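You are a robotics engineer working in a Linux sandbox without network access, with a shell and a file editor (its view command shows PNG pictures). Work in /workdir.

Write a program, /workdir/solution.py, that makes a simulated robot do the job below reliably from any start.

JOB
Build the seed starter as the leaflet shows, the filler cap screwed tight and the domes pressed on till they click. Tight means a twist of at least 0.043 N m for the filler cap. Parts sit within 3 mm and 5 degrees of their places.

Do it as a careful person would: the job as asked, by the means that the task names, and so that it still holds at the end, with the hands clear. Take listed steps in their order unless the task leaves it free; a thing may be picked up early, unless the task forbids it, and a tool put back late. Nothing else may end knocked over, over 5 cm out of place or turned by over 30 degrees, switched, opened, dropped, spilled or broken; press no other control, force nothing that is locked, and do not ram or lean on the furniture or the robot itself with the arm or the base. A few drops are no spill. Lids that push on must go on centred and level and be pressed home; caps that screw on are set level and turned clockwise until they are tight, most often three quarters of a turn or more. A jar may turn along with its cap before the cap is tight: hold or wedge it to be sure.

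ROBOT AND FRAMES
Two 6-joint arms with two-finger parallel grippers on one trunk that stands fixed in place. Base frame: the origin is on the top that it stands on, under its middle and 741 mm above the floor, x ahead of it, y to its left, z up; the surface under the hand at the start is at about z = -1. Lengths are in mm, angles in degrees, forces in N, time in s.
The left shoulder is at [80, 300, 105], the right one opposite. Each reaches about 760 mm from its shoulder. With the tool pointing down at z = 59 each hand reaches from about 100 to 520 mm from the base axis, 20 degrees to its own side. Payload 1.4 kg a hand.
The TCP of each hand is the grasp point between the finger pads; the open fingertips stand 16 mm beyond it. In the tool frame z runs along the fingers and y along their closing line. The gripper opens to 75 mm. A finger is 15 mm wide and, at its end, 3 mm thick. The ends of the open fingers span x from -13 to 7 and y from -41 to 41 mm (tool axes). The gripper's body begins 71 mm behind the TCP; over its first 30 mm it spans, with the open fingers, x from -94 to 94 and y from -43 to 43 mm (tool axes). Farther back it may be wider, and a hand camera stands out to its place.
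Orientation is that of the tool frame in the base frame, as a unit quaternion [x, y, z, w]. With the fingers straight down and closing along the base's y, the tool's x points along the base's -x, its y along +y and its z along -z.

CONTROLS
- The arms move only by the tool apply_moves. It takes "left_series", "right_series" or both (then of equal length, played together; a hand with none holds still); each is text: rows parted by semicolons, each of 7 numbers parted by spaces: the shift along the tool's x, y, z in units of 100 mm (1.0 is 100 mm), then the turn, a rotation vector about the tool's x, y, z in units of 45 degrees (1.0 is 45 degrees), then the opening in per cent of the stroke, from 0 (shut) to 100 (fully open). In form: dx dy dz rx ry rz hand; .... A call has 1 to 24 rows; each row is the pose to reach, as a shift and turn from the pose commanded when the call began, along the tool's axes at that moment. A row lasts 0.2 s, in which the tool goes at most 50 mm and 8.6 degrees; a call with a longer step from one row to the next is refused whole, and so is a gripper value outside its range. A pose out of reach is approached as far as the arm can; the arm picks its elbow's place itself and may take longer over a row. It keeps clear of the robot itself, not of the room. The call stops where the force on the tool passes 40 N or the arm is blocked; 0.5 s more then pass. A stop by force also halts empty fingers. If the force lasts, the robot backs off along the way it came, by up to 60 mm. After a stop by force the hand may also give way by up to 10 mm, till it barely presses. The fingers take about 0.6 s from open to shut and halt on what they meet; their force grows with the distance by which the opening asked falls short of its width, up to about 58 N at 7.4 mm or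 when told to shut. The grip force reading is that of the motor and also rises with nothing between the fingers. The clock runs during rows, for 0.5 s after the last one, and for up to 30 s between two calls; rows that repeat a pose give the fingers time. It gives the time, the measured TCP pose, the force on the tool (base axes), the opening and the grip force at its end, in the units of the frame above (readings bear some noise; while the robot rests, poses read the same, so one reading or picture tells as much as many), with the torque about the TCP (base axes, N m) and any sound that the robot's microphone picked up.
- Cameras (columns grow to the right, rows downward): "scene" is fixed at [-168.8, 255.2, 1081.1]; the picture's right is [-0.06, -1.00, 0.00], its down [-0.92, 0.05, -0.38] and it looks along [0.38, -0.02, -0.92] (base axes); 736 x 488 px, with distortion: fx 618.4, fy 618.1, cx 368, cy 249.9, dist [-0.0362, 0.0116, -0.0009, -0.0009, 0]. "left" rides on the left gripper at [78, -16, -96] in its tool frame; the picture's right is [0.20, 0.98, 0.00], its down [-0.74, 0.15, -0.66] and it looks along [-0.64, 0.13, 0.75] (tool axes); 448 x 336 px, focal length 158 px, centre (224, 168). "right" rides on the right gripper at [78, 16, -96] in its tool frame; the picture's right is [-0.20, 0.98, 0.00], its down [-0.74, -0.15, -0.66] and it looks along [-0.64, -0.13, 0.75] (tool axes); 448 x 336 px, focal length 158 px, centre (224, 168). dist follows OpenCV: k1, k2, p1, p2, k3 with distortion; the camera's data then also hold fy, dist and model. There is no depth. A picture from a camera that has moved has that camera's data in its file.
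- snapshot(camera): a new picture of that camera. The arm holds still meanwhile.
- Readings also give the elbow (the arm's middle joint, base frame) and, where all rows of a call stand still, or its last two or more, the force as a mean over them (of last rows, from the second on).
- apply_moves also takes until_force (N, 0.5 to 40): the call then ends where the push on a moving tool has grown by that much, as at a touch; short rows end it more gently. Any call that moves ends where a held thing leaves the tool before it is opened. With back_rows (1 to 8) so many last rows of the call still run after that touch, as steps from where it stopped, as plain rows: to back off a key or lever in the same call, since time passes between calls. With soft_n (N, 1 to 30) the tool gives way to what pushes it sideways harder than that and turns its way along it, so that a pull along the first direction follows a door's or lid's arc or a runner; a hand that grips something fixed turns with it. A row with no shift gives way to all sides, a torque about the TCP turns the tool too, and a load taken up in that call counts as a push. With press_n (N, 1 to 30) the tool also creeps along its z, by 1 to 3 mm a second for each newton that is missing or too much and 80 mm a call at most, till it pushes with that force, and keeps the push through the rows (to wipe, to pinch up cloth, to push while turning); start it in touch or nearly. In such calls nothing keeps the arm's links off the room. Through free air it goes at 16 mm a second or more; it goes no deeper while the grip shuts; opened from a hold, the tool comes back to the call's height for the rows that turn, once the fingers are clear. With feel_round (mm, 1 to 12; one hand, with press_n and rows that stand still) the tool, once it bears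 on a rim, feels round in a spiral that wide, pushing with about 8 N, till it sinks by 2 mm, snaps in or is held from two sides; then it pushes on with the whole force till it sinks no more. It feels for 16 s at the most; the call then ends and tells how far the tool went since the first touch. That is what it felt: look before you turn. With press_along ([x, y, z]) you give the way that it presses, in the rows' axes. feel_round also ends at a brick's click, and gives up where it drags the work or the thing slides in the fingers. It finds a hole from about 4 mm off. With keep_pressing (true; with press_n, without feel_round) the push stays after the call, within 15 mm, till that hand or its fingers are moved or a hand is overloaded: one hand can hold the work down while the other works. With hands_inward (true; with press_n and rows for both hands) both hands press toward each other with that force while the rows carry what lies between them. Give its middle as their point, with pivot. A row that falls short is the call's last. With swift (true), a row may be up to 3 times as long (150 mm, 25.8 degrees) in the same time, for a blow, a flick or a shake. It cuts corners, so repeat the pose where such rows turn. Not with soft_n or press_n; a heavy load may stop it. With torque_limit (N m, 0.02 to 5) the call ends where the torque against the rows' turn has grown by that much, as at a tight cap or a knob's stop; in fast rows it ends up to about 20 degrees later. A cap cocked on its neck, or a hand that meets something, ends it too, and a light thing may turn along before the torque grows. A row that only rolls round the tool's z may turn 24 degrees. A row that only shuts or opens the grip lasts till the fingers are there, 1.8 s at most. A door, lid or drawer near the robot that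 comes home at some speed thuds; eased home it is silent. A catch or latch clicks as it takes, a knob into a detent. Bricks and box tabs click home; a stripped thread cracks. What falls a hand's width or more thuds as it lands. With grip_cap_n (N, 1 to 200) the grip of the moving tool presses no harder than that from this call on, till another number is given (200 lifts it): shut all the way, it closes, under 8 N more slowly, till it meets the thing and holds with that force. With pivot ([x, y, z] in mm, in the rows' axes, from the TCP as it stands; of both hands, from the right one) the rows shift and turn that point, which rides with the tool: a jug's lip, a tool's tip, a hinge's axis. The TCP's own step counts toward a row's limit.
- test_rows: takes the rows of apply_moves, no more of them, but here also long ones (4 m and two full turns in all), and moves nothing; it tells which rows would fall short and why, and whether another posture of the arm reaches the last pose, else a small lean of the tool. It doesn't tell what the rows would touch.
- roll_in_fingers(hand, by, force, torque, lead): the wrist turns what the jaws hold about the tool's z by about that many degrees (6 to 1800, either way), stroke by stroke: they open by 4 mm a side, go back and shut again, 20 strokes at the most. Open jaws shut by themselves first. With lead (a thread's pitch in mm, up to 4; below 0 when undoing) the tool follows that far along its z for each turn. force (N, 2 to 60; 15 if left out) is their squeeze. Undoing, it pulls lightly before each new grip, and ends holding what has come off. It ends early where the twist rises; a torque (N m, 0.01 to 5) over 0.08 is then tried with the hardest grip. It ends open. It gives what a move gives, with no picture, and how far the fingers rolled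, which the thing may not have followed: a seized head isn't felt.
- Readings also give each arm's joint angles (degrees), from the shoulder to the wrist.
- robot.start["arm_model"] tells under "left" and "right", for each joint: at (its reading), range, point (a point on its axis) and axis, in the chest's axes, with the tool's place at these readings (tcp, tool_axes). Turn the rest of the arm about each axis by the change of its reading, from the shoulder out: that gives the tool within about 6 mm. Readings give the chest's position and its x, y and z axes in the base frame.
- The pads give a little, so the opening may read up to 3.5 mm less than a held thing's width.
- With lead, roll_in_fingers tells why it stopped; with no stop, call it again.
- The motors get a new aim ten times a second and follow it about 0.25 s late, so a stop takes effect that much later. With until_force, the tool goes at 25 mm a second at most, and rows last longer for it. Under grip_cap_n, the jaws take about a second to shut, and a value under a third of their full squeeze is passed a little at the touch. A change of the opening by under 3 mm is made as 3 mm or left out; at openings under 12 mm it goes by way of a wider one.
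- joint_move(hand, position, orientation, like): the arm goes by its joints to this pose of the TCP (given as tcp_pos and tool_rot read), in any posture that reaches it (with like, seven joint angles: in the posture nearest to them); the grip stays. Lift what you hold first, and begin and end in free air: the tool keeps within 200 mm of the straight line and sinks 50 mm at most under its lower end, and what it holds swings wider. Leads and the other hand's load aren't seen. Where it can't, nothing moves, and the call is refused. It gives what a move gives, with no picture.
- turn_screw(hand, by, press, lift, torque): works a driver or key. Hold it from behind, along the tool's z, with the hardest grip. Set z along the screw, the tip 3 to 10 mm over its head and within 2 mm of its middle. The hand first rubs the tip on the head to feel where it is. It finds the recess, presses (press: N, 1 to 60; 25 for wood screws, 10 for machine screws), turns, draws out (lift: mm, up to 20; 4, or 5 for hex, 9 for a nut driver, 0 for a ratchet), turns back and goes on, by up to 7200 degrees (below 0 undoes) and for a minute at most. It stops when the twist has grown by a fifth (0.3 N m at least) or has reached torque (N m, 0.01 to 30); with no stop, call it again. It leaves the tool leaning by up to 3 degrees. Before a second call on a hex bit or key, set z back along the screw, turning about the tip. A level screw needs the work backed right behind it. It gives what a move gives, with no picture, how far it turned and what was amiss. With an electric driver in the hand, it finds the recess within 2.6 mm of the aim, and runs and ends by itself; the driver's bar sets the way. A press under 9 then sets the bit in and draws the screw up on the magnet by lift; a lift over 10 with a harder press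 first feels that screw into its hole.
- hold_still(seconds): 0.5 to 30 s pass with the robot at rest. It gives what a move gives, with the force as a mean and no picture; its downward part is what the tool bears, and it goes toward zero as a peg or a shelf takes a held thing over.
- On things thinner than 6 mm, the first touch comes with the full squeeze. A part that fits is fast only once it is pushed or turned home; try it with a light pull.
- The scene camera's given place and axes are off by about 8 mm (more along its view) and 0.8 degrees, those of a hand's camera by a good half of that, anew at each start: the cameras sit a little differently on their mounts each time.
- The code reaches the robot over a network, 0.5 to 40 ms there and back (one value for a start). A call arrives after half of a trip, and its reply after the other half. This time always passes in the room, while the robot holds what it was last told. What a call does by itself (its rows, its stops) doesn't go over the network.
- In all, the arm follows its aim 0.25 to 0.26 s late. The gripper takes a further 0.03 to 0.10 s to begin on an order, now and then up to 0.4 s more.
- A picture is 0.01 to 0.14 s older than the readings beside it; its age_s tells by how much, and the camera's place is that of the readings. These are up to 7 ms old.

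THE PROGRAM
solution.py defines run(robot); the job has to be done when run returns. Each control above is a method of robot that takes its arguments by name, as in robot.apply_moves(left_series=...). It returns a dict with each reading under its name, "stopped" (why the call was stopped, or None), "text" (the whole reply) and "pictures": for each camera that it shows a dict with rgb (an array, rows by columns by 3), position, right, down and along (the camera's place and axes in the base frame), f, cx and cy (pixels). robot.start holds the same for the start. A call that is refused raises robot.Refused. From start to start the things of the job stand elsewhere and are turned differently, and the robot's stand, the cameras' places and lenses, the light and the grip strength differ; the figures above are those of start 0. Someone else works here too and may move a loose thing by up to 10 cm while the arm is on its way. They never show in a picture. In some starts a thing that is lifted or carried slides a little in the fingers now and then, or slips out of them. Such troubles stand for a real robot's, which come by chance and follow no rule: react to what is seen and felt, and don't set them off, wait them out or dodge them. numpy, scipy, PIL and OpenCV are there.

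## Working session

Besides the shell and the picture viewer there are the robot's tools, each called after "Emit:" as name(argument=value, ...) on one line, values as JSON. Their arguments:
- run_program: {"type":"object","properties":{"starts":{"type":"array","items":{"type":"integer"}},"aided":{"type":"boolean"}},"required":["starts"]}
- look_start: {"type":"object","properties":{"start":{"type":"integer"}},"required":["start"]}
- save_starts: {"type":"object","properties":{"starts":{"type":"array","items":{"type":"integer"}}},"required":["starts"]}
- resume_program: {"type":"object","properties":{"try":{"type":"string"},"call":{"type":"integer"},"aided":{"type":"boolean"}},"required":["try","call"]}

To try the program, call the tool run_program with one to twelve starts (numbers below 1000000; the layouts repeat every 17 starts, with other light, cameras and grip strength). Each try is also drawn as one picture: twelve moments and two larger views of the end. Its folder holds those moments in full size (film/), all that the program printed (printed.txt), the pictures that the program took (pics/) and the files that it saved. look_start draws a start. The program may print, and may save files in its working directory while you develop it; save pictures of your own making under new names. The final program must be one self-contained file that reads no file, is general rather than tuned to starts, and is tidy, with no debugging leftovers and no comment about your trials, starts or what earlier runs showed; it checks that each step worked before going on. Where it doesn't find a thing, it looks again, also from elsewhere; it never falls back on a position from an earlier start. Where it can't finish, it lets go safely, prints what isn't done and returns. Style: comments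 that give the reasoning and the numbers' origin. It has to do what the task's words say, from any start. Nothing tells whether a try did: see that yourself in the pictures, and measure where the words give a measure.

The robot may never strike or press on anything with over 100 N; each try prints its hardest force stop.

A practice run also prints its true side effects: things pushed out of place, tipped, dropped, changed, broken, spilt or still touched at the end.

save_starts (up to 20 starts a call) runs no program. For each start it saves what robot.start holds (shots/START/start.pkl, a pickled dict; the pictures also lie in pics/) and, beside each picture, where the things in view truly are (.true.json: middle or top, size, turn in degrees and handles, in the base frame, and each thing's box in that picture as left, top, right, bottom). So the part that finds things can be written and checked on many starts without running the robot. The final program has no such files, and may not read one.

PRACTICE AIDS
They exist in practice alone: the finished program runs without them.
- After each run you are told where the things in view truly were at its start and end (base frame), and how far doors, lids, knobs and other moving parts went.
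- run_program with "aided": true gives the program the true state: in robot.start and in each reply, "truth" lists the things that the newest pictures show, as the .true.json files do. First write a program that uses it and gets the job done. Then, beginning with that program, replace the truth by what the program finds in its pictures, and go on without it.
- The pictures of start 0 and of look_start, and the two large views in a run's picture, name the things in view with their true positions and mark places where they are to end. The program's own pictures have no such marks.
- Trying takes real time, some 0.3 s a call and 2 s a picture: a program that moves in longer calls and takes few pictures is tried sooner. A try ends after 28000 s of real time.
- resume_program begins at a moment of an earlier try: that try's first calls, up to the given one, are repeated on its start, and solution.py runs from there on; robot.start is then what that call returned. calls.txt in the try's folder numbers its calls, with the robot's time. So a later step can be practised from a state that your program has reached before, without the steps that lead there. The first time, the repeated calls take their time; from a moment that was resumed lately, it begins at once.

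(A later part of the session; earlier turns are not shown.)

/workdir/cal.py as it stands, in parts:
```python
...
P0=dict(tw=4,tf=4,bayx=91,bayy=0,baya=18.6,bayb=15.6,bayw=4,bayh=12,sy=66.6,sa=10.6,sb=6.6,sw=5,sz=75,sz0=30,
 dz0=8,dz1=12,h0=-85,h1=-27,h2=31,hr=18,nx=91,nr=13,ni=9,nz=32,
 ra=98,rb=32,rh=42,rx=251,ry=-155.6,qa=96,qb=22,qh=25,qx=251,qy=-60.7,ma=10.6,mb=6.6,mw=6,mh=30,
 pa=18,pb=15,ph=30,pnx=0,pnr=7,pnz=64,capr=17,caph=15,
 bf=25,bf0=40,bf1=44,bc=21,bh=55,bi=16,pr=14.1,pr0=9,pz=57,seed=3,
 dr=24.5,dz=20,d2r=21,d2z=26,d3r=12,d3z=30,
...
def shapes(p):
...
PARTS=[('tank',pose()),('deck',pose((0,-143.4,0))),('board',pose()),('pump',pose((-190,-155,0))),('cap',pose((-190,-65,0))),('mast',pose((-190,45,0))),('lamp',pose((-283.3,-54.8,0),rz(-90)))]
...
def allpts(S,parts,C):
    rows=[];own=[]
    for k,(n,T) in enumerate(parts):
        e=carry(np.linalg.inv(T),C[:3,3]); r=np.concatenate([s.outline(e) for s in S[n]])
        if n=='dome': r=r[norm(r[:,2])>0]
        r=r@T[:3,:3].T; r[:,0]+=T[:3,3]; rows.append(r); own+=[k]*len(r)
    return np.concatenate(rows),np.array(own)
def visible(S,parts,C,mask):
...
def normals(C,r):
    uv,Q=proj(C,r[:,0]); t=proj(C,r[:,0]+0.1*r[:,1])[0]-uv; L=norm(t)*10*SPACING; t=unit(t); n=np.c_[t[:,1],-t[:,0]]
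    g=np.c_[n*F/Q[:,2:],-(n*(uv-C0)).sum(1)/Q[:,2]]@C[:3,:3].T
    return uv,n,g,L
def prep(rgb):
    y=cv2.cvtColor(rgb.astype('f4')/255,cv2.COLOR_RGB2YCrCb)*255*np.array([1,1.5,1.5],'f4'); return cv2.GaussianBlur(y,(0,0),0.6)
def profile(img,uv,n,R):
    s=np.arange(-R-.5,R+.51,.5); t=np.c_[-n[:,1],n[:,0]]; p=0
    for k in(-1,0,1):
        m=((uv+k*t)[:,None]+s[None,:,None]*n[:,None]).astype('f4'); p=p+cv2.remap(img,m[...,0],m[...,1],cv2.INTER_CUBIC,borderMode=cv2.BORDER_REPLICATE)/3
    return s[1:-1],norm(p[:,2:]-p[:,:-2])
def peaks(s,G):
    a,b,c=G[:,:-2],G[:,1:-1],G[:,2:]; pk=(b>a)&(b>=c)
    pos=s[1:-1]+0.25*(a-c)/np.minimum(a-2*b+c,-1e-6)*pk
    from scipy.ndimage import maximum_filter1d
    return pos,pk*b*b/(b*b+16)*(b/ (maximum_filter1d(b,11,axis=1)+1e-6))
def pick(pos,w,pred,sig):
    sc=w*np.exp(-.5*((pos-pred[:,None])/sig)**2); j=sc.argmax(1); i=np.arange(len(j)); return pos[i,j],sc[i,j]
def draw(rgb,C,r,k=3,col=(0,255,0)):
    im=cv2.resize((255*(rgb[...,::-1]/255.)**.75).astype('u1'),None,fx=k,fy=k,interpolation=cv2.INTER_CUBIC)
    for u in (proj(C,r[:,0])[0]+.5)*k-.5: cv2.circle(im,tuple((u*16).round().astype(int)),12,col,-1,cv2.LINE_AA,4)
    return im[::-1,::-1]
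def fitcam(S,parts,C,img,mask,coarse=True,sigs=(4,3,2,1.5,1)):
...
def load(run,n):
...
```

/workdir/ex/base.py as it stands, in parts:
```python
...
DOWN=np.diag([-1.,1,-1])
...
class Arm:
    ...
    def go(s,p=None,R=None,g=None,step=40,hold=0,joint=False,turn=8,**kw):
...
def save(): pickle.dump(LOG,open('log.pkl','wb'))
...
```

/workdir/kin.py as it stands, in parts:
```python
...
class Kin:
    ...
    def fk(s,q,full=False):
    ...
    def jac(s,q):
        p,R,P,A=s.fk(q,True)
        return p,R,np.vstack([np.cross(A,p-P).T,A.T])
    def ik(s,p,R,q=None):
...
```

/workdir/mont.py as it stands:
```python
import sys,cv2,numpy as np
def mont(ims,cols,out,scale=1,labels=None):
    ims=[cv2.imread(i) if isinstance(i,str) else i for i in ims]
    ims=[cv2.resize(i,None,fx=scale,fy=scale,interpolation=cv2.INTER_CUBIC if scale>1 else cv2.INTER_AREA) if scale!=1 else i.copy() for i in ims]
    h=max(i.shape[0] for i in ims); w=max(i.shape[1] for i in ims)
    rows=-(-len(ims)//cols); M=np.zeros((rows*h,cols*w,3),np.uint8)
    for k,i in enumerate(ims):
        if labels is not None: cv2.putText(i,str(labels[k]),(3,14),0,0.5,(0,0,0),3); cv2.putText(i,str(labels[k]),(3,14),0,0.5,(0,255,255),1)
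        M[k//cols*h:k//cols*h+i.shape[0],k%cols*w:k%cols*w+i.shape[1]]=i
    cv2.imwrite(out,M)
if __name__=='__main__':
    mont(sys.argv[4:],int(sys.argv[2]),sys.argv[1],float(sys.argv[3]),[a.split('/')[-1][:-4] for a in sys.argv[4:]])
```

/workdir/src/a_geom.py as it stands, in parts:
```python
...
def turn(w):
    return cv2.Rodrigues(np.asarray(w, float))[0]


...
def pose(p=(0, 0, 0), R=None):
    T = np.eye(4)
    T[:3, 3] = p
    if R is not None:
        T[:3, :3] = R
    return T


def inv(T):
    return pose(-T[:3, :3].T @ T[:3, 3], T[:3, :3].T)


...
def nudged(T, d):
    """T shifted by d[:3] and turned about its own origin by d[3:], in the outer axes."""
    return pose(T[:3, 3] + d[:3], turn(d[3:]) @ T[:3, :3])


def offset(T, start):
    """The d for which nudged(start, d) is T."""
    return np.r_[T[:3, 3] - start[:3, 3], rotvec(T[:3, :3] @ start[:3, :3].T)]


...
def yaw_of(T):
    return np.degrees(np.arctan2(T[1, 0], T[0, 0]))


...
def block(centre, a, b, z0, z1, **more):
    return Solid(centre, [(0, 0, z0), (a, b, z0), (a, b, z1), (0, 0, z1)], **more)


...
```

View /workdir/v/a.png

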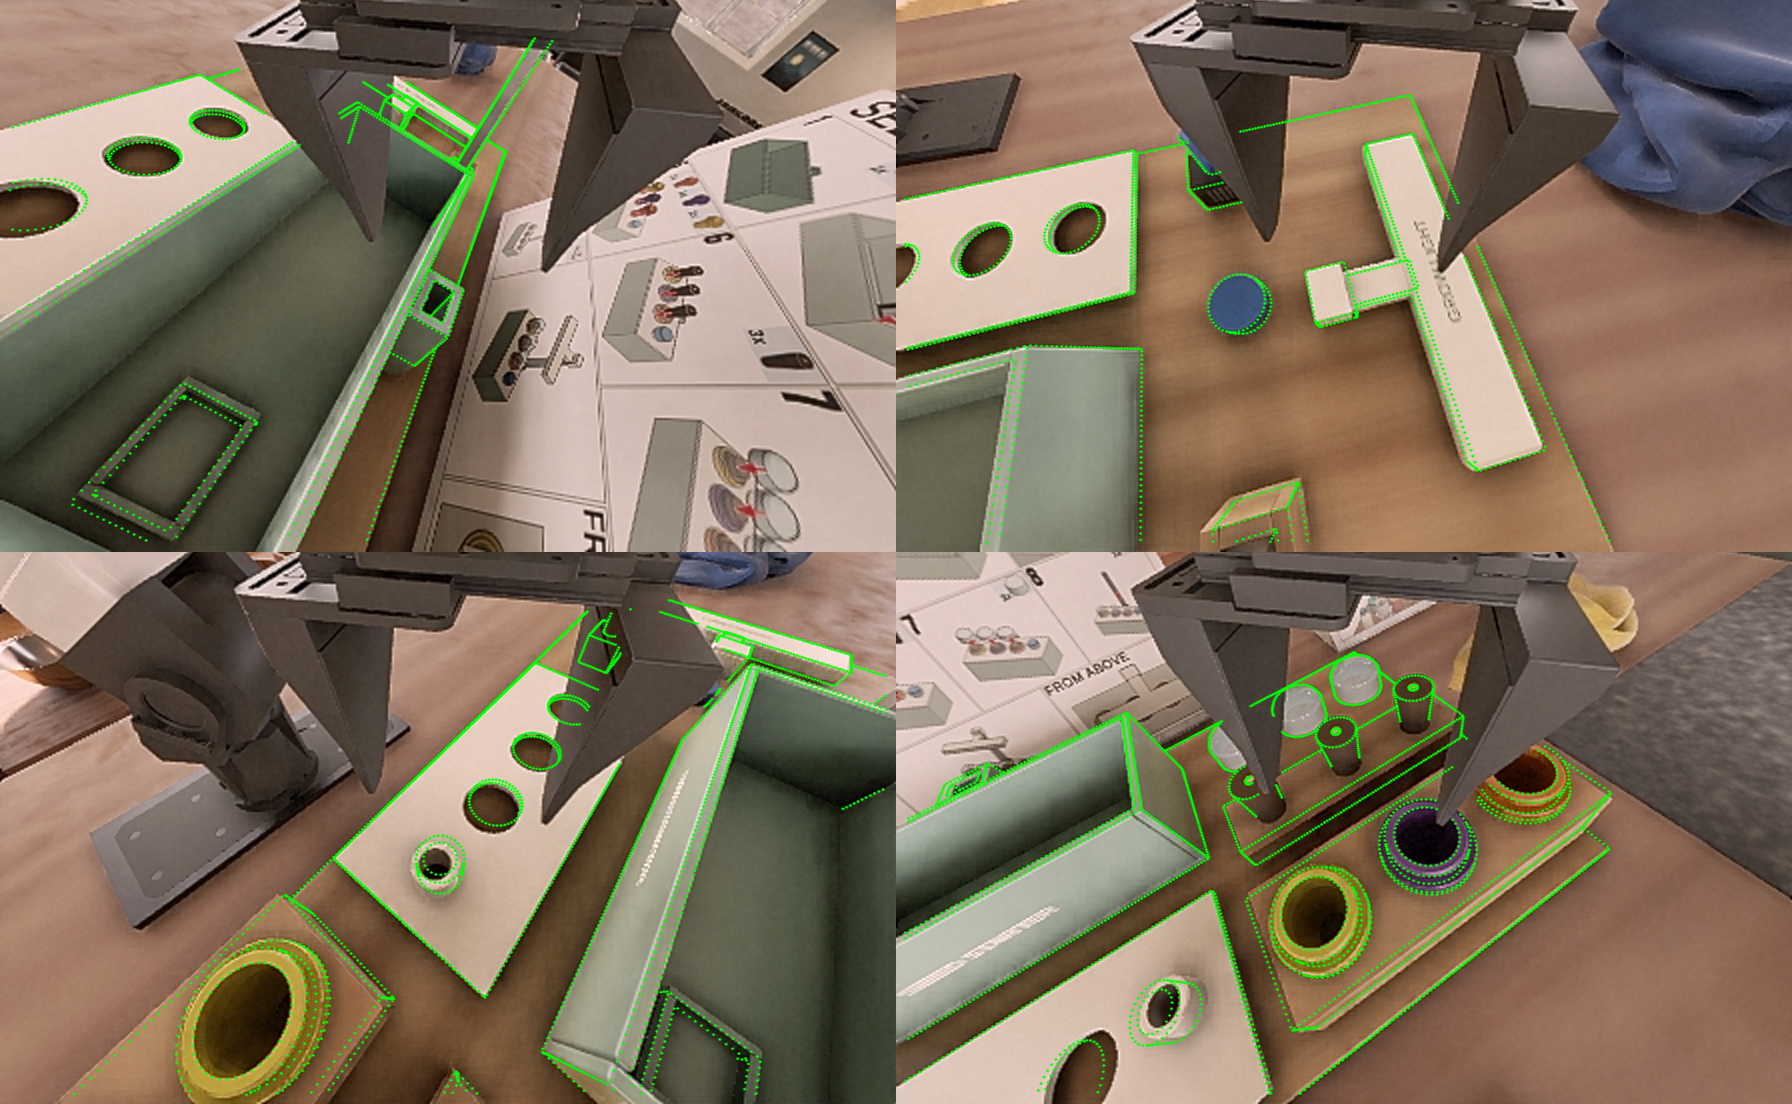

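```bash
cd /workdir; cat >> cal.py <<'E'
def bundle(V,p,parts,mask,sigs,fixed=(),shapes=shapes,P00=None,partsd=.7):
    P00=P00 or dict(p); keys=list(p); parts0=list(parts); nk=len(keys); npart=len(parts)
    for sig in sigs:
        S=shapes(p); Sd=[shapes({**p,k:p[k]+1e-5}) for k in keys]; ng=nk+6*npart; obs=[]
        changed=[[n for n in S if any(a.rings.shape!=b.rings.shape or (a.rings!=b.rings).any() or (a.centre!=b.centre).any() for a,b in zip(S[n],D[n]))] for D in Sd]
        for v in V:
            C=v['C']; r,own,idx=visible(S,parts,C,mask); uv,n,g,L=normals(C,r); pos,w=peaks(*profile(prep(v['rgb']),uv,n,int(2*sig+3)))
            J=np.zeros((len(r),6+ng)); J[:,:6]=-np.c_[g,np.cross(r[:,0]-C[:3,3],g)]; rall,oall=allpts(S,parts,C)
            for k,(nm,T) in enumerate(parts):
                m=own==k
                if not m.any(): continue
                J[m,6+nk+6*k:12+nk+6*k]=np.c_[g[m],np.cross(r[m,0]-T[:3,3],g[m])]; first=np.flatnonzero(oall==k)
                for j in range(nk):
                    if nm in changed[j]:
                        r2,_=allpts(Sd[j],[parts[k]],C)
                        if len(r2)==len(first): J[m,6+j]=((r2[idx[m]-first[0],0]-r[m,0])*g[m]).sum(1)/1e-5
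            J[np.abs(J[:,6:6+nk]).max(1)>30]=0
            obs.append((J,pos,w*np.minimum(L/3,1)[:,None],np.zeros(6)))
        dg=np.zeros(ng); sd=np.r_[[.03 if k in fixed else 3 for k in keys],np.concatenate([[.01]*3+[1e-4]*3 if n=='tank' else [partsd,partsd,.02,1e-4,1e-4,.01] for n,T in parts])]
        x=np.r_[[p[k]-P00[k] for k in keys],np.concatenate([offset(a[1],b[1]) for a,b in zip(parts,parts0)])]
        for it in range(8):
            H=np.diag(30/sd**2); b=-H@x; keep=[]; tot=[]
            for J,pos,w,dc in obs:
                m,ww=pick(pos,w,J@np.r_[dc,dg],sig); A=(J.T*ww)@J; B=J.T@(ww*m); Ai=np.linalg.inv(A[:6,:6]+np.diag([.01]*3+[10]*3)); tot.append(ww.sum())
                H+=A[6:,6:]-A[6:,:6]@Ai@A[:6,6:]; b+=B[6:]-A[6:,:6]@Ai@B[:6]; keep.append((Ai,A[:6,6:],B[:6]))
            dg=np.linalg.solve(H,b)
            for (J,pos,w,dc),(Ai,A,B) in zip(obs,keep): dc[:]=Ai@(B-A@dg)
        p={k:p[k]+dg[j] for j,k in enumerate(keys)}; parts=[(n,nudged(T,dg[nk+6*k:nk+6*k+6])) for k,(n,T) in enumerate(parts)]
        for v,o in zip(V,obs): v['C']=nudged(v['C'],o[3])
        print(sig,round(sum(tot)),end='; ')
    print(); print({k:round(float(x),1) for k,x in p.items()}); print([(n,T[:3,3].round(1).tolist(),round(float(yaw_of(T)),1)) for n,T in parts])
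    return p,parts
E
cat > t.py <<'E'
from cal import *
V=pickle.load(open('V2.pkl','rb'))
m=np.zeros((336,448),'u1'); poly=np.array([(240,-120),(232,42),(362,238),(382,240),(394,84),(462,72),(468,45),(577,58),(538,262),(550,275),(724,118),(680,30),(680,-120)])/2+[0,60]
cv2.fillPoly(m,[poly.astype(int)],1); mask=cv2.dilate(m[::-1,::-1],np.ones((7,7))); np.save('mask2.npy',mask)
p=dict(P0,tw=5,bayx=90,bayh=14,h0=-80,h1=-22,h2=36,nx=92,nr=11.5,ni=7.5,ra=101,sz0=0.5,bf0=42,bf1=45,rh=44,aa=10)
fx=('ta','tb','th','da','db','kh','pnz','caph','msh','bh')
p,parts=bundle(V,p,PARTS,mask,[2.5,2,1.5],fx)
S=shapes(p)
for v in V:
    a=fitcam(S,parts,v['Cr'],prep(v['rgb']),mask); b=fitcam(S,parts,v['C'],prep(v['rgb']),mask,False); v['C'],v['sc']=max(a,b,key=lambda x:x[1])
print(np.array([v['sc'] for v in V]))
p,parts=bundle(V,p,parts,mask,[2,1.5,1,1,.7,.7],fx)
pickle.dump(V,open('V2.pkl','wb')); pickle.dump((p,parts),open('model.pkl','wb'))
S=shapes(p)
C=[(4,90,222),(8,95,205),(22,255,195),(22,390,215),(27,70,215),(27,212,190),(32,235,172),(44,228,200),(52,140,222),(52,100,125),(40,130,222),(62,230,205)]
mont([draw(V[i]['rgb'],V[i]['C'],visible(S,parts,V[i]['C'],mask)[0],3)[180:][3*y-150:3*y+150,3*x-165:3*x+165] for i,x,y in C],4,'v/a.png')
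E
time python3 t.py
```

```text
2.5 52548; 2 52234; 1.5 50962; 
{'tw': 5.6, 'tf': 4.0, 'bayx': 88.4, 'bayy': -0.2, 'baya': 18.8, 'bayb': 15.7, 'bayw': 3.9, 'bayh': 12.9, 'sy': 67.1, 'sa': 10.4, 'sb': 6.4, 'sw': 5.1, 'sz': 73.1, 'sz0': 0.3, 'dz0': 8.0, 'dz1': 12.0, 'h0': -87.9, 'h1': -26.0, 'h2': 36.0, 'hr': 19.2, 'nx': 93.6, 'nr': 10.8, 'ni': 8.6, 'nz': 32.5, 'ra': 96.0, 'rb': 34.9, 'rh': 42.3, 'rx': 251.6, 'ry': -155.0, 'qa': 95.9, 'qb': 24.9, 'qh': 20.1, 'qx': 251.5, 'qy': -59.9, 'ma': 11.4, 'mb': 6.9, 'mw': 7.5, 'mh': 35.0, 'pa': 17.0, 'pb': 14.4, 'ph': 29.2, 'pnx': -0.1, 'pnr': 6.4, 'pnz': 64.0, 'capr': 17.1, 'caph': 15.0, 'bf': 24.7, 'bf0': 40.5, 'bf1': 49.8, 'bc': 20.3, 'bh': 55.0, 'bi': 15.8, 'pr': 14.3, 'pr0': 11.4, 'pz': 58.5, 'seed': 3.0, 'dr': 24.4, 'dz': 20.1, 'd2r': 20.8, 'd2z': 26.4, 'd3r': 12.1, 'd3z': 30.2, 'lb': 19.6, 'lh': 13.8, 'ly': -30.4, 'aa': 11.9, 'ah': 14.2, 'az0': 2.2, 'ky': 37.6, 'ka': 14.2, 'kb': 10.4, 'kh': 28.0, 'msa': 9.5, 'msb': 5.6, 'msh': 200.0, 'ta': 125.0, 'tb': 55.0, 'th': 75.0, 'da': 125.0, 'db': 55.0, 'ba': 350.4, 'bb': 150.1}
[('tank', [-0.0, 0.0, -0.0], -0.0), ('deck', [-0.2, -143.7, 0.0], -0.0), ('board', [-0.4, -0.3, -0.0], -0.1), ('pump', [-190.2, -155.3, 0.0], -0.0), ('cap', [-190.2, -65.3, -0.0], 0.0), ('mast', [-190.3, 45.0, -0.0], -0.1), ('lamp', [-283.3, -54.9, 0.0], -90.0), ('basket', [185.0, -155.6, 2.0], -0.0), ('pellet', [185.1, -60.5, 0.0], 0.0), ('dome', [185.1, 34.7, 0.0], 0.0), ('basket', [250.9, -155.6, 2.0], 0.0), ('pellet', [251.0, -60.6, -0.0], 0.0), ('dome', [251.1, 34.6, 0.0], -0.0), ('basket', [316.9, -155.7, 2.0], -0.0), ('pellet', [317.1, -60.6, -0.0], 0.0), ('dome', [317.3, 34.6, 0.0], 0.0)]
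[0.78 0.84 0.86 0.83 0.87 0.81 0.85 0.84 0.83 0.83 0.84 0.79 0.79 0.87 0.81 0.87 0.84 0.86 0.83 0.89 0.84 0.86 0.85 0.81 0.82 0.77 0.81 0.8  0.85 0.82 0.89 0.82 0.81 0.8  0.78 0.81 0.82 0.85 0.84
 0.83 0.85 0.8  0.85 0.77 0.78 0.79 0.81 0.82 0.84 0.87 0.75 0.79 0.82 0.8  0.8  0.82 0.81 0.81 0.81 0.81 0.81 0.82 0.89 0.8  0.81]
2 52637; 1.5 51211; 1 48503; 1 48552; 0.7 45301; 0.7 45359; 
{'tw': 5.6, 'tf': 4.0, 'bayx': 88.3, 'bayy': -0.1, 'baya': 18.8, 'bayb': 15.7, 'bayw': 3.9, 'bayh': 13.1, 'sy': 67.1, 'sa': 10.4, 'sb': 6.4, 'sw': 5.1, 'sz': 73.2, 'sz0': 0.2, 'dz0': 7.6, 'dz1': 12.2, 'h0': -88.0, 'h1': -26.0, 'h2': 36.1, 'hr': 19.3, 'nx': 93.0, 'nr': 10.6, 'ni': 7.5, 'nz': 32.5, 'ra': 96.0, 'rb': 34.9, 'rh': 42.3, 'rx': 251.7, 'ry': -155.0, 'qa': 96.1, 'qb': 25.0, 'qh': 20.0, 'qx': 251.7, 'qy': -59.9, 'ma': 11.5, 'mb': 6.9, 'mw': 7.4, 'mh': 35.3, 'pa': 16.7, 'pb': 14.5, 'ph': 29.7, 'pnx': -0.1, 'pnr': 6.4, 'pnz': 64.0, 'capr': 17.1, 'caph': 15.0, 'bf': 24.7, 'bf0': 40.3, 'bf1': 50.0, 'bc': 20.4, 'bh': 55.0, 'bi': 15.8, 'pr': 14.3, 'pr0': 11.7, 'pz': 58.4, 'seed': 3.0, 'dr': 24.4, 'dz': 19.9, 'd2r': 20.8, 'd2z': 26.4, 'd3r': 12.1, 'd3z': 30.3, 'lb': 19.6, 'lh': 14.2, 'ly': -30.2, 'aa': 12.1, 'ah': 13.8, 'az0': 2.7, 'ky': 37.6, 'ka': 14.2, 'kb': 10.3, 'kh': 28.0, 'msa': 9.7, 'msb': 5.5, 'msh': 200.0, 'ta': 125.0, 'tb': 55.0, 'th': 75.0, 'da': 125.0, 'db': 55.0, 'ba': 350.5, 'bb': 150.2}
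[('tank', [-0.0, -0.0, -0.0], -0.0), ('deck', [-0.1, -143.6, 0.0], -0.1), ('board', [-0.4, -0.3, -0.0], -0.1), ('pump', [-190.3, -155.3, 0.0], -0.0), ('cap', [-190.3, -65.4, -0.0], 0.0), ('mast', [-190.3, 45.1, 0.0], -0.1), ('lamp', [-283.2, -54.9, 0.0], -90.0), ('basket', [185.0, -155.6, 2.0], -0.0), ('pellet', [185.1, -60.4, 0.0], 0.0), ('dome', [185.2, 34.9, 0.0], 0.0), ('basket', [251.0, -155.6, 2.0], 0.0), ('pellet', [251.1, -60.5, -0.0], 0.0), ('dome', [251.3, 34.8, 0.0], 0.0), ('basket', [317.1, -155.8, 2.0], 0.0), ('pellet', [317.2, -60.6, -0.0], 0.0), ('dome', [317.5, 34.7, 0.0], 0.0)]
real	1m7.187s
user	1m14.814s
sys	0m0.564s
```

View /workdir/v/a.png

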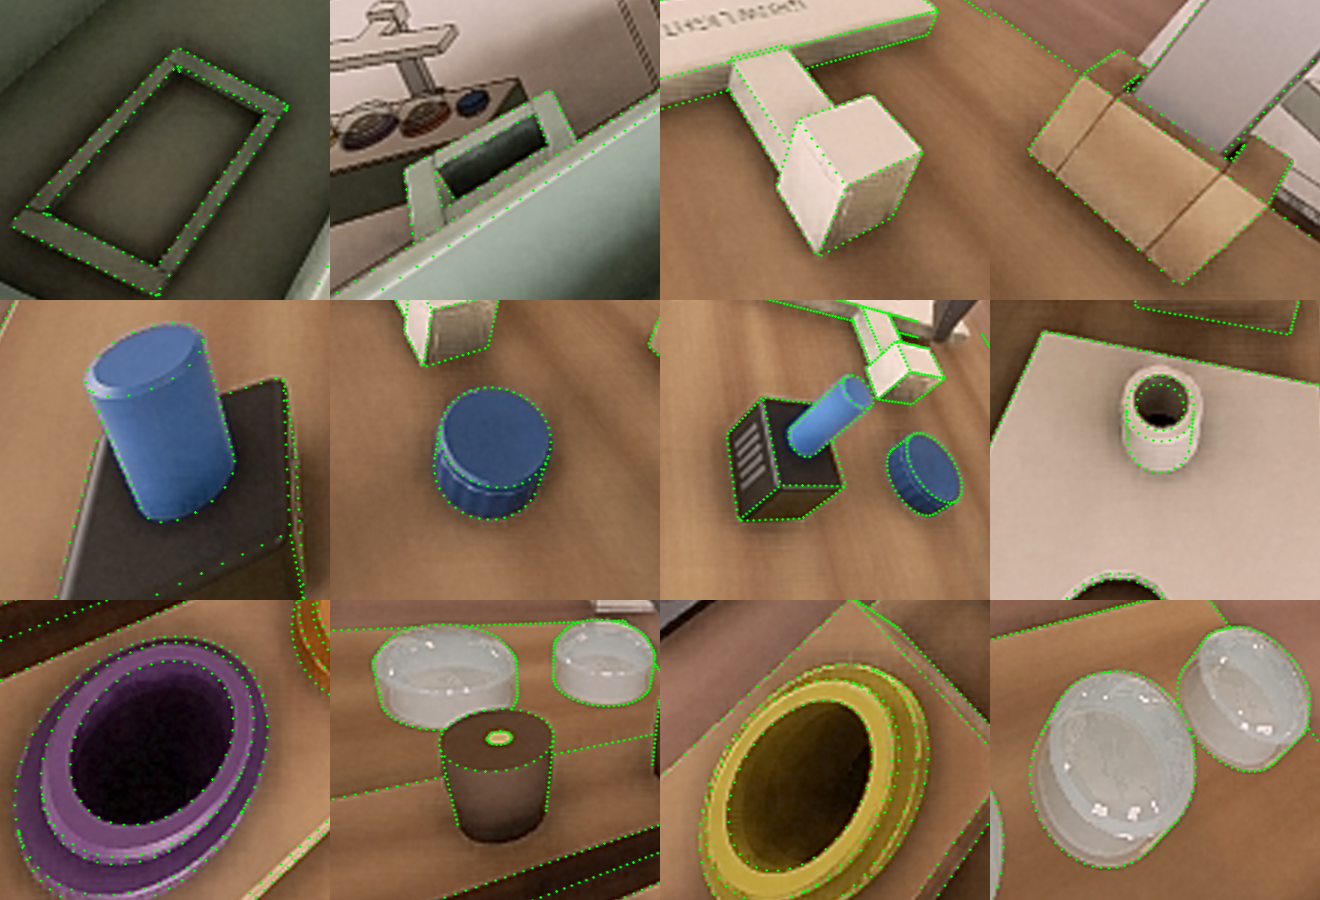

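```bash
cd /workdir; cat > kerr.py <<'E'
from cal import *
from kin import Kin
from scipy.optimize import least_squares
import sys
n=int(sys.argv[1]); run=sys.argv[2]
V=pickle.load(open(f'V{n}.pkl','rb')); _,KT,s=load(run,n)
st=pickle.load(open(f'runs/{run}/log.pkl','rb'))[0]['o']; K=Kin(st,'left')
T=[pose(v['o']['left_tcp_pos'],Rotation.from_quat(v['o']['left_tool_rot']).as_matrix()) for v in V]
E=[inv(t)@v['cam'] for t,v in zip(T,V)]; d=np.array([offset(e,E[0]) for e in E]); E0=nudged(E[0],np.median(d,0)); print(np.round(E0,5).tolist(),d.std(0)*[1,1,1,57,57,57])
Q=np.array([K.ik((v['cam']@inv(E0))[:3,3],(v['cam']@inv(E0))[:3,:3],np.array(v['o']['left_joint angles'])[K.idx]) for v in V])
Ct=[]
for v in V:
    C=v['C'].copy(); C[:3,3]*=s; Ct.append(KT@C)
D=np.array([offset(c@inv(E0),v['cam']@inv(E0)) for c,v in zip(Ct,V)])*[1,1,1,57.3,57.3,57.3]; print('raw mean',D.mean(0),'sd',D.std(0),'max',abs(D).max(0))
def grav(q):
    p,R,P,A=K.fk(q,True); M=[(1,1.4,(P[1]+P[2])/2),(2,1.0,(P[2]+P[3])/2),(3,.45,(P[3]+P[4])/2),(4,.4,P[5]),(5,.7,p-R[:,2]*100),(5,.1,p+R@[70,-15,-100])]
    return np.array([sum(m*9.81e-3*np.cross(c-P[j],-Z)@A[j] for k,m,c in M if k>=j) for j in range(6)])
G=np.array([grav(q) for q in Q])
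def fit(feats,name):
    nf=len(feats)
    def res(x):
        dq=sum(f*x[12+6*i:18+6*i] for i,f in enumerate(feats)); B=nudged(pose(),x[6:12]*[1,1,1,.01745,.01745,.01745]); Ee=nudged(E0,x[:6]*[1,1,1,.01745,.01745,.01745])
        r=np.array([offset(B@c@inv(Ee),pose(*K.fk(q+e))) for c,q,e in zip(Ct,Q,dq)])*[1,1,1,150,150,150]
        return np.r_[r.ravel(),x[:6]*.1,x[6:12]*[2,2,2,100,100,20],x[12:]*.1]
    S=least_squares(res,np.zeros(12+6*nf),loss='soft_l1'); r=S.fun[:6*len(V)].reshape(-1,6)/[1,1,1,2.618,2.618,2.618]; print(name,'rms',r.std(0)); print(S.x.reshape(-1,6)); return S.x
one=np.ones_like(Q)
x=fit([one],'off'); x=fit([one,G],'off+grav'); x=fit([one,G,np.tanh(G/.02),(Q-Q.mean(0))/100],'+sign+lin')
Ee=nudged(E0,x[:6]*[1,1,1,.01745,.01745,.01745]); B=nudged(pose(),x[6:12]*[1,1,1,.01745,.01745,.01745])
DQ=np.array([K.ik((B@c@inv(Ee))[:3,3],(B@c@inv(Ee))[:3,:3],q)-q for c,q in zip(Ct,Q)]); EQ=np.array([K.ik(v['pc'],v['Rc'],q)-q for v,q in zip(V,Q)])
from plot import grid
grid([[(f'{nm}{j+1}',A[:,j],DQ[:,j]) for j in range(6)] for nm,A in (('q',Q),('G',G),('cmd-q',EQ))],'v/a.png')
E
cat > plot.py <<'E'
import cv2,numpy as np
COL=[(200,0,0),(0,0,220),(0,150,0),(0,140,255),(180,0,180),(0,0,0)]
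def grid(rows,out,w=240,h=200,line=False):
    M=np.full((h*len(rows),w*max(map(len,rows)),3),255,'u1')
    for i,row in enumerate(rows):
        for j,(nm,x,*ys) in enumerate(row):
            im=M[i*h:(i+1)*h,j*w:(j+1)*w]; x=np.array(x,float); Y=np.array(ys,float); a,b,c,d=x.min(),x.max(),np.nanmin(Y),np.nanmax(Y)
            cv2.rectangle(im,(2,14),(w-3,h-14),(180,180,180))
            if c<0<d: y0=int(h-18+c/(d-c)*(h-36)); cv2.line(im,(2,y0),(w-3,y0),(210,210,210))
            for y,col in zip(Y,COL):
                P=[(int(6+(u-a)/(b-a+1e-9)*(w-12)),int(h-18-(v-c)/(d-c+1e-9)*(h-36))) for u,v in zip(x,y) if v==v]
                for p in P: cv2.circle(im,p,2,col,-1)
                if line: cv2.polylines(im,[np.array(P)],False,col)
            cv2.putText(im,f'{nm} y {c:.2f}..{d:.2f}',(3,11),0,.4,(0,0,0)); cv2.putText(im,f'x {a:.2f}..{b:.2f}',(3,h-3),0,.4,(0,0,0))
    cv2.imwrite(out,M)
E
time python3 kerr.py 2 005_start2
```

```text
[[0.20287, -0.73855, -0.64295, 78.61875], [0.97921, 0.15327, 0.13291, -16.20995], [0.00039, -0.65655, 0.75428, -97.31157], [0.0, 0.0, 0.0, 1.0]] [0.19 0.22 0.17 0.08 0.08 0.08]
raw mean [-4.27 -1.06  3.71  0.92 -1.01 -4.17] sd [6.38 5.97 2.77 1.23 1.53 0.43] max [15.2  11.93 10.7   3.53  3.93  4.98]
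off rms [0.8  0.72 0.94 0.32 0.25 0.24]
[[ 4.47  3.13 -6.49 -0.07  0.12 -0.02]
 [ 3.77  3.56 -0.01  0.02  0.52 -0.02]
 [-0.05  0.36  0.46 -1.72 -0.04 -4.7 ]]
off+grav rms [0.72 0.67 0.81 0.26 0.2  0.23]
[[ 4.87  2.65 -4.94 -0.04  0.26 -0.21]
 [ 3.74  3.51 -0.31  0.01  0.54 -0.02]
 [-0.05 -0.02  0.23 -1.56 -0.04 -4.87]
 [ 0.    0.04  0.    0.61  0.52  0.34]]
+sign+lin rms [0.64 0.69 0.8  0.26 0.2  0.23]
[[ 4.9   2.79 -4.42 -0.04  0.2  -0.16]
 [ 3.34  3.47  0.06  0.01  0.51 -0.02]
 [-0.06 -0.43  0.33 -1.29 -0.05 -4.82]
 [ 0.    0.16 -0.1   0.31  0.61 -0.11]
 [ 0.   -0.43  0.33  0.05 -0.08  0.06]
 [ 0.18 -1.31  0.23 -0.93 -0.08 -0.09]]
real	0m12.411s
user	0m15.284s
sys	0m0.208s
```

View /workdir/v/a.png

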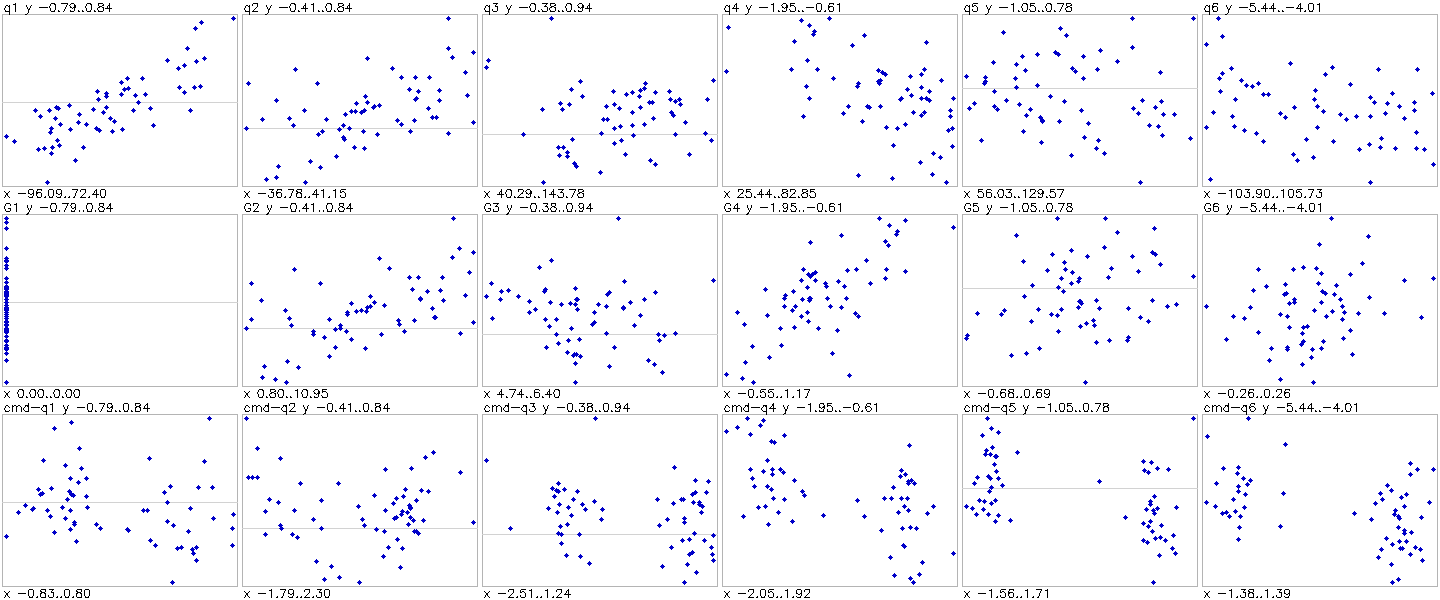

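```bash
cd /workdir; python3 - <<'E'
s=open('kerr.py').read()
i=s.index("one=np.ones_like(Q)")
s=s[:i]+'''
EQ=np.array([K.ik(v['pc'],v['Rc'],q)-q for v,q in zip(V,Q)])
def skew(v): return np.cross(np.eye(3),v)
def frameJ(o,R,p): return np.block([[R,-skew(p-o)@R*.01745],[np.zeros((3,3)),R*.01745]])
def lin(names,q6):
    A=[];b=[]
    for c,q,g,e in zip(Ct,Q,G,EQ):
        p,R,P,Ax=K.fk(q+q6,True); J=np.vstack([np.cross(Ax,p-P).T,Ax.T])*.01745; Cn=pose(p,R)@E0
        Rl=[np.eye(3)]
        for j in range(6): Rl.append(Rl[-1]@turn(K.ax[j]*np.radians(q[j]-K.at[j])))
        B=dict(cam=frameJ(Cn[:3,3],R,p),base=frameJ(P[0]*[1,1,0],np.eye(3),p),off=J,grav=J*g,dirn=J*np.clip(e/[.4,.8,.8,1,1,.8],-1,1),gsign=J*np.tanh(g/.02),lin=J*(q-Q.mean(0))/100,sin=J*np.sin(np.radians(q)),cos=J*np.cos(np.radians(q)),sin2=J*np.sin(2*np.radians(q)),cos2=J*np.cos(2*np.radians(q)),**{f'L{j}':frameJ(P[j],Rl[j],p) for j in range(1,6)})
        A.append(np.hstack([B[k] for k in names])); b.append(offset(c@inv(E0),pose(p,R)))
    A=np.array(A);b=np.array(b);W=np.array([1,1,1,150,150,150.]); A2=(A*W[:,None]).reshape(-1,A.shape[2]); b2=(b*W).ravel()
    pr=np.concatenate([np.ones(6)*(.3 if k[0]=='L' or k[:3] in('sin','cos') else .01) for k in names])
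    x=np.linalg.solve(A2.T@A2+np.diag(pr),A2.T@b2); r=(b-A@x)*[1,1,1,57.3,57.3,57.3]; print('==',names[3:],'rms',r.std(0))
    return dict(zip(names,x.reshape(-1,6))),r
q6=lin(['cam','base','off'],np.zeros(6))[0]['off']; print(q6)
Ls=['L1','L2','L3','L4','L5']
for ex in ([],['grav','dirn'],['grav','dirn','gsign'],['grav','dirn','lin'],['grav','dirn','sin','cos'],['grav','dirn','sin','cos','sin2','cos2'],['grav','dirn']+Ls,['grav','dirn','sin','cos','sin2','cos2']+Ls):
    x,r=lin(['cam','base','off']+ex,q6)
    if len(ex) in(2,6):
        for k in x: print('  ',k,x[k])
DQ=np.array([np.linalg.solve(K.jac(q)[2]*.01745,e/[1,1,1,57.3,57.3,57.3]) for q,e in zip(Q,lin(['cam','base','off','grav','dirn'],q6)[1])])
from plot import grid
grid([[(f'{nm}{j+1}',A[:,j],DQ[:,j]) for j in range(6)] for nm,A in (('q',Q),('t',np.arange(len(Q))[:,None]+0*Q))]+[[(f'EQ v {nm}{j+1}',A[:,j],EQ[:,j]) for j in range(6)] for nm,A in (('q',Q),('G',G))],'v/a.png')
'''
open('kerr.py','w').write(s)
E
python3 kerr.py 2 005_start2
```

```text
[[0.20287, -0.73855, -0.64295, 78.61875], [0.97921, 0.15327, 0.13291, -16.20995], [0.00039, -0.65655, 0.75428, -97.31157], [0.0, 0.0, 0.0, 1.0]] [0.19 0.22 0.17 0.08 0.08 0.08]
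raw mean [-4.27 -1.06  3.71  0.92 -1.01 -4.17] sd [6.38 5.97 2.77 1.23 1.53 0.43] max [15.2  11.93 10.7   3.53  3.93  4.98]
== [] rms [0.82 0.73 0.49 0.27 0.24 0.23]
[-0.01  0.65  0.5  -1.75  0.14 -5.25]
== [] rms [0.8  0.73 0.48 0.27 0.24 0.23]
== ['grav', 'dirn'] rms [0.43 0.38 0.35 0.12 0.11 0.09]
   cam [ 4.64  0.27 -5.16 -0.03  0.21 -1.25]
   base [-3.19 -3.66  1.65 -0.02 -1.05  0.02]
   off [-0.02 -0.12  0.39 -0.09 -0.07 -0.64]
   grav [ 0.    0.02 -0.08  0.56  0.61  0.01]
   dirn [-0.18 -0.08 -0.04 -0.09 -0.14 -0.15]
== ['grav', 'dirn', 'gsign'] rms [0.42 0.38 0.35 0.12 0.11 0.09]
== ['grav', 'dirn', 'lin'] rms [0.38 0.38 0.35 0.12 0.11 0.09]
== ['grav', 'dirn', 'sin', 'cos'] rms [0.36 0.37 0.33 0.11 0.1  0.08]
== ['grav', 'dirn', 'sin', 'cos', 'sin2', 'cos2'] rms [0.34 0.36 0.32 0.11 0.1  0.08]
   cam [ 4.63  0.28 -4.96 -0.03  0.18 -1.24]
   base [-2.97 -3.71  1.59 -0.02 -1.05 -0.1 ]
   off [ 0.1  -0.88  1.08 -0.41 -0.01 -0.66]
   grav [ 0.    0.13 -0.15  0.69  0.5  -0.06]
   dirn [-0.18 -0.08 -0.04 -0.11 -0.15 -0.15]
   sin [ 0.18 -0.34 -0.44 -0.42 -0.04 -0.01]
   cos [-0.35  0.14 -0.04  0.74 -0.1   0.02]
   sin2 [-0.1  -0.19 -0.03  0.04  0.12 -0.02]
   cos2 [ 0.1   0.06 -0.05 -0.7   0.03 -0.04]
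== ['grav', 'dirn', 'L1', 'L2', 'L3', 'L4', 'L5'] rms [0.37 0.39 0.29 0.12 0.11 0.08]
== ['grav', 'dirn', 'sin', 'cos', 'sin2', 'cos2', 'L1', 'L2', 'L3', 'L4', 'L5'] rms [0.33 0.36 0.27 0.12 0.1  0.08]
== ['grav', 'dirn'] rms [0.43 0.38 0.35 0.12 0.11 0.09]
```

View /workdir/v/a.png

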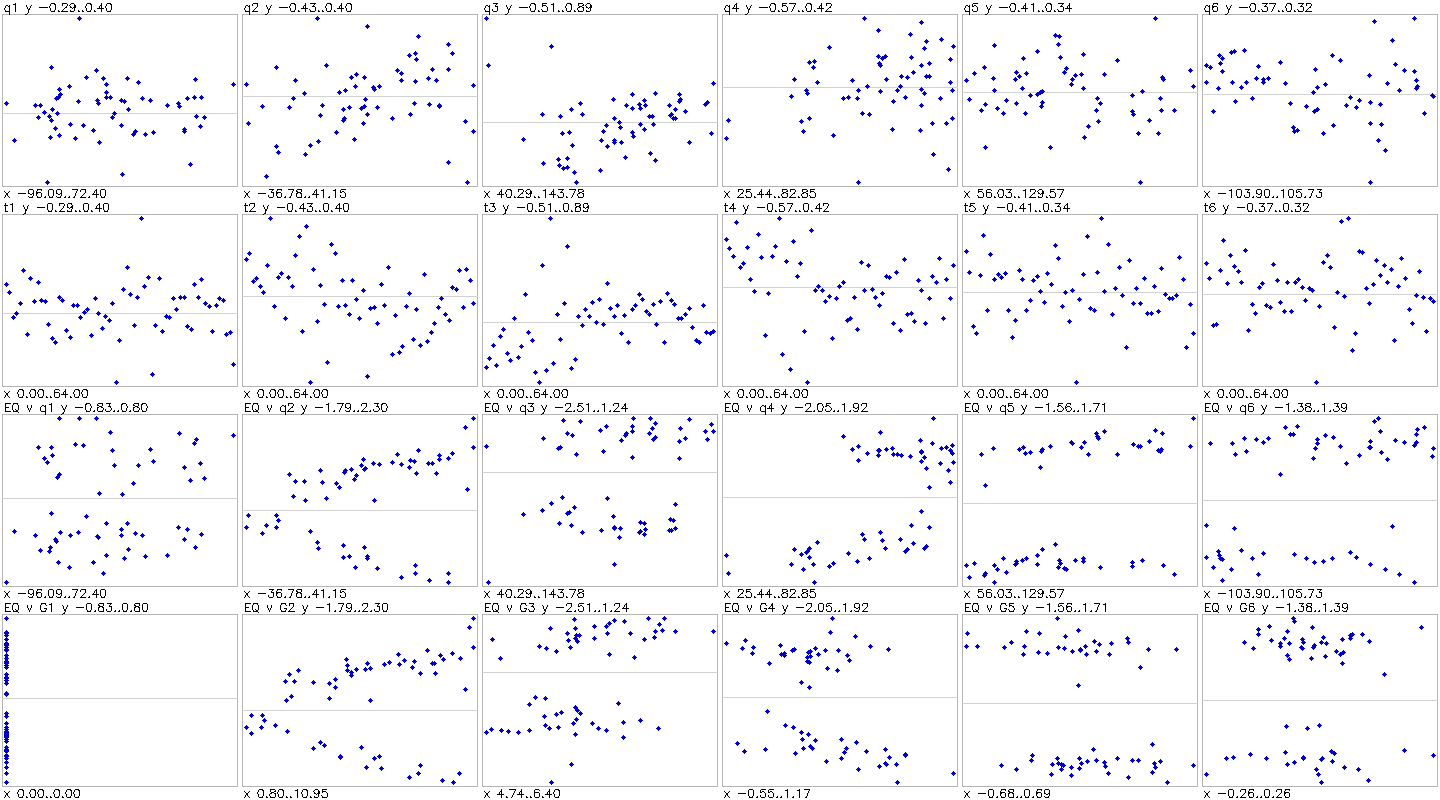

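```bash
cd /workdir; cat > ex/e4.py <<'E'
def run(robot):
    a=Arm(robot); a.verbose=False; t=time.time()
    try:
        a.go([330,330,130],DOWN); q=a.K.ik(a.pc,a.Rc,a.q)
        for d in list(np.arange(0,-4,-.1))+list(np.arange(-4,3,.1)):
            a.go(*a.K.fk(q+d))
        print(time.time()-t)
        robot.hold_still(seconds=3); a.go()
    finally: save()
E
cat kin.py ex/base.py ex/e4.py > solution.py
```

```text
(no output)
```

Emit:
run_program(starts=[2])

```text
start 2: the program ran to its end; ended at 88 s after 113 calls; force stops 0; side effects: none; picture: runs/006_start2/film.png
truly, at the start (base frame, mm): mini pump middle [179.0, 608.0, 35.0], turned -86.0 degrees; pod deck middle [205.0, 419.0, 19.0], turned -86.0 degrees; yellow pod basket middle [207.0, 234.0, 32.0], turned -86.0 degrees; peat pellet middle [302.0, 241.0, 32.0], turned -86.0 degrees; purple pod basket middle [212.0, 168.0, 32.0], turned -86.0 degrees; peat pellet middle [307.0, 175.0, 32.0], turned -86.0 degrees; orange pod basket middle [217.0, 102.0, 32.0], turned -86.0 degrees; peat pellet middle [312.0, 109.0, 32.0], turned -86.0 degrees; lamp mast middle [379.0, 623.0, 103.0], turned -86.0 degrees; lamp head middle [272.0, 708.0, 17.0], turned -176.0 degrees; filler cap middle [269.0, 615.0, 10.0], turned -86.0 degrees; pod dome middle [397.0, 248.0, 18.0], turned -86.0 degrees; pod dome middle [401.0, 182.0, 18.0], turned -86.0 degrees; pod dome middle [406.0, 116.0, 18.0], turned -86.0 degrees; planter tank middle [360.0, 431.0, 40.0], turned -86.0 degrees; potting board middle [293.0, 426.0, 19.0], turned -86.0 degrees
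truly, at the end (base frame, mm): mini pump middle [179.0, 608.0, 35.0], turned -86.0 degrees; pod deck middle [205.0, 419.0, 19.0], turned -86.0 degrees; yellow pod basket middle [207.0, 234.0, 32.0], turned -86.0 degrees; peat pellet middle [302.0, 241.0, 32.0], turned -86.0 degrees; purple pod basket middle [212.0, 168.0, 32.0], turned -86.0 degrees; peat pellet middle [307.0, 175.0, 32.0], turned -86.0 degrees; orange pod basket middle [217.0, 102.0, 32.0], turned -86.0 degrees; peat pellet middle [312.0, 109.0, 32.0], turned -86.0 degrees; lamp mast middle [379.0, 623.0, 103.0], turned -86.0 degrees; lamp head middle [272.0, 708.0, 17.0], turned -176.0 degrees; filler cap middle [269.0, 615.0, 10.0], turned -86.0 degrees; pod dome middle [397.0, 248.0, 18.0], turned -86.0 degrees; pod dome middle [401.0, 182.0, 18.0], turned -86.0 degrees; pod dome middle [406.0, 116.0, 18.0], turned -86.0 degrees; potting board middle [293.0, 426.0, 19.0], turned -86.0 degrees; planter tank middle [360.0, 431.0, 40.0], turned -86.0 degrees
61.62861394882202
```

```bash
cd /workdir; cat > t.py <<'E'
from kin import *
from plot import grid
np.set_printoptions(precision=2,suppress=True,linewidth=200)
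def get(run):
    L=pickle.load(open(f'runs/{run}/log.pkl','rb')); K=Kin(L[0]['o'],'left'); Q=[];C=[];T=[];Q0=[]
    for l in L:
        if l['kind']!='go': continue
        o=l['o']; q0=np.array(o['left_joint angles'])[K.idx]; q=K.ik(np.array(o['left_tcp_pos']),Rot.from_quat(o['left_tool_rot']).as_matrix(),q0); Q.append(q); Q0.append(q0); C.append(K.ik(l['pc'],l['Rc'],q)); T.append(K.jac(q)[2].T@np.r_[np.array(o['left_force'])/1000,o['left_moment']])
    return map(np.array,(Q,C,T,Q0))
Q,C,T,Q0=get('006_start2'); Q2,C2,T2,Q20=get('005_start2')
print((Q-Q0).std(0),(Q2-Q20).std(0))
for j in range(6): print(np.polyfit(np.radians(C-Q)[:,j],T[:,j],1),np.polyfit(np.radians(C2-Q2)[:,j],T2[:,j],1))
grid([[(f'q{j+1}',C[:,j],Q[:,j],Q0[:,j]) for j in range(6)],[(f'tau{j+1}',(C-Q)[:,j],T[:,j]) for j in range(6)],[(f'tau{j+1}',(C2-Q2)[:,j],T2[:,j]) for j in range(6)]],'v/a.png',260,240)
E
python3 t.py
```

```text
[0.04 0.06 0.07 0.06 0.06 0.06] [0.05 0.06 0.07 0.08 0.06 0.06]
[-21.63  -0.02] [-19.09  -0.03]
[-17.9   -0.11] [12.75  0.04]
[-26.99  -0.07] [-59.7    0.02]
[ 4.95 -0.14] [20.59  0.14]
[3.51 0.  ] [2.69 0.01]
[-5.91 -0.01] [-2.33 -0.01]
```

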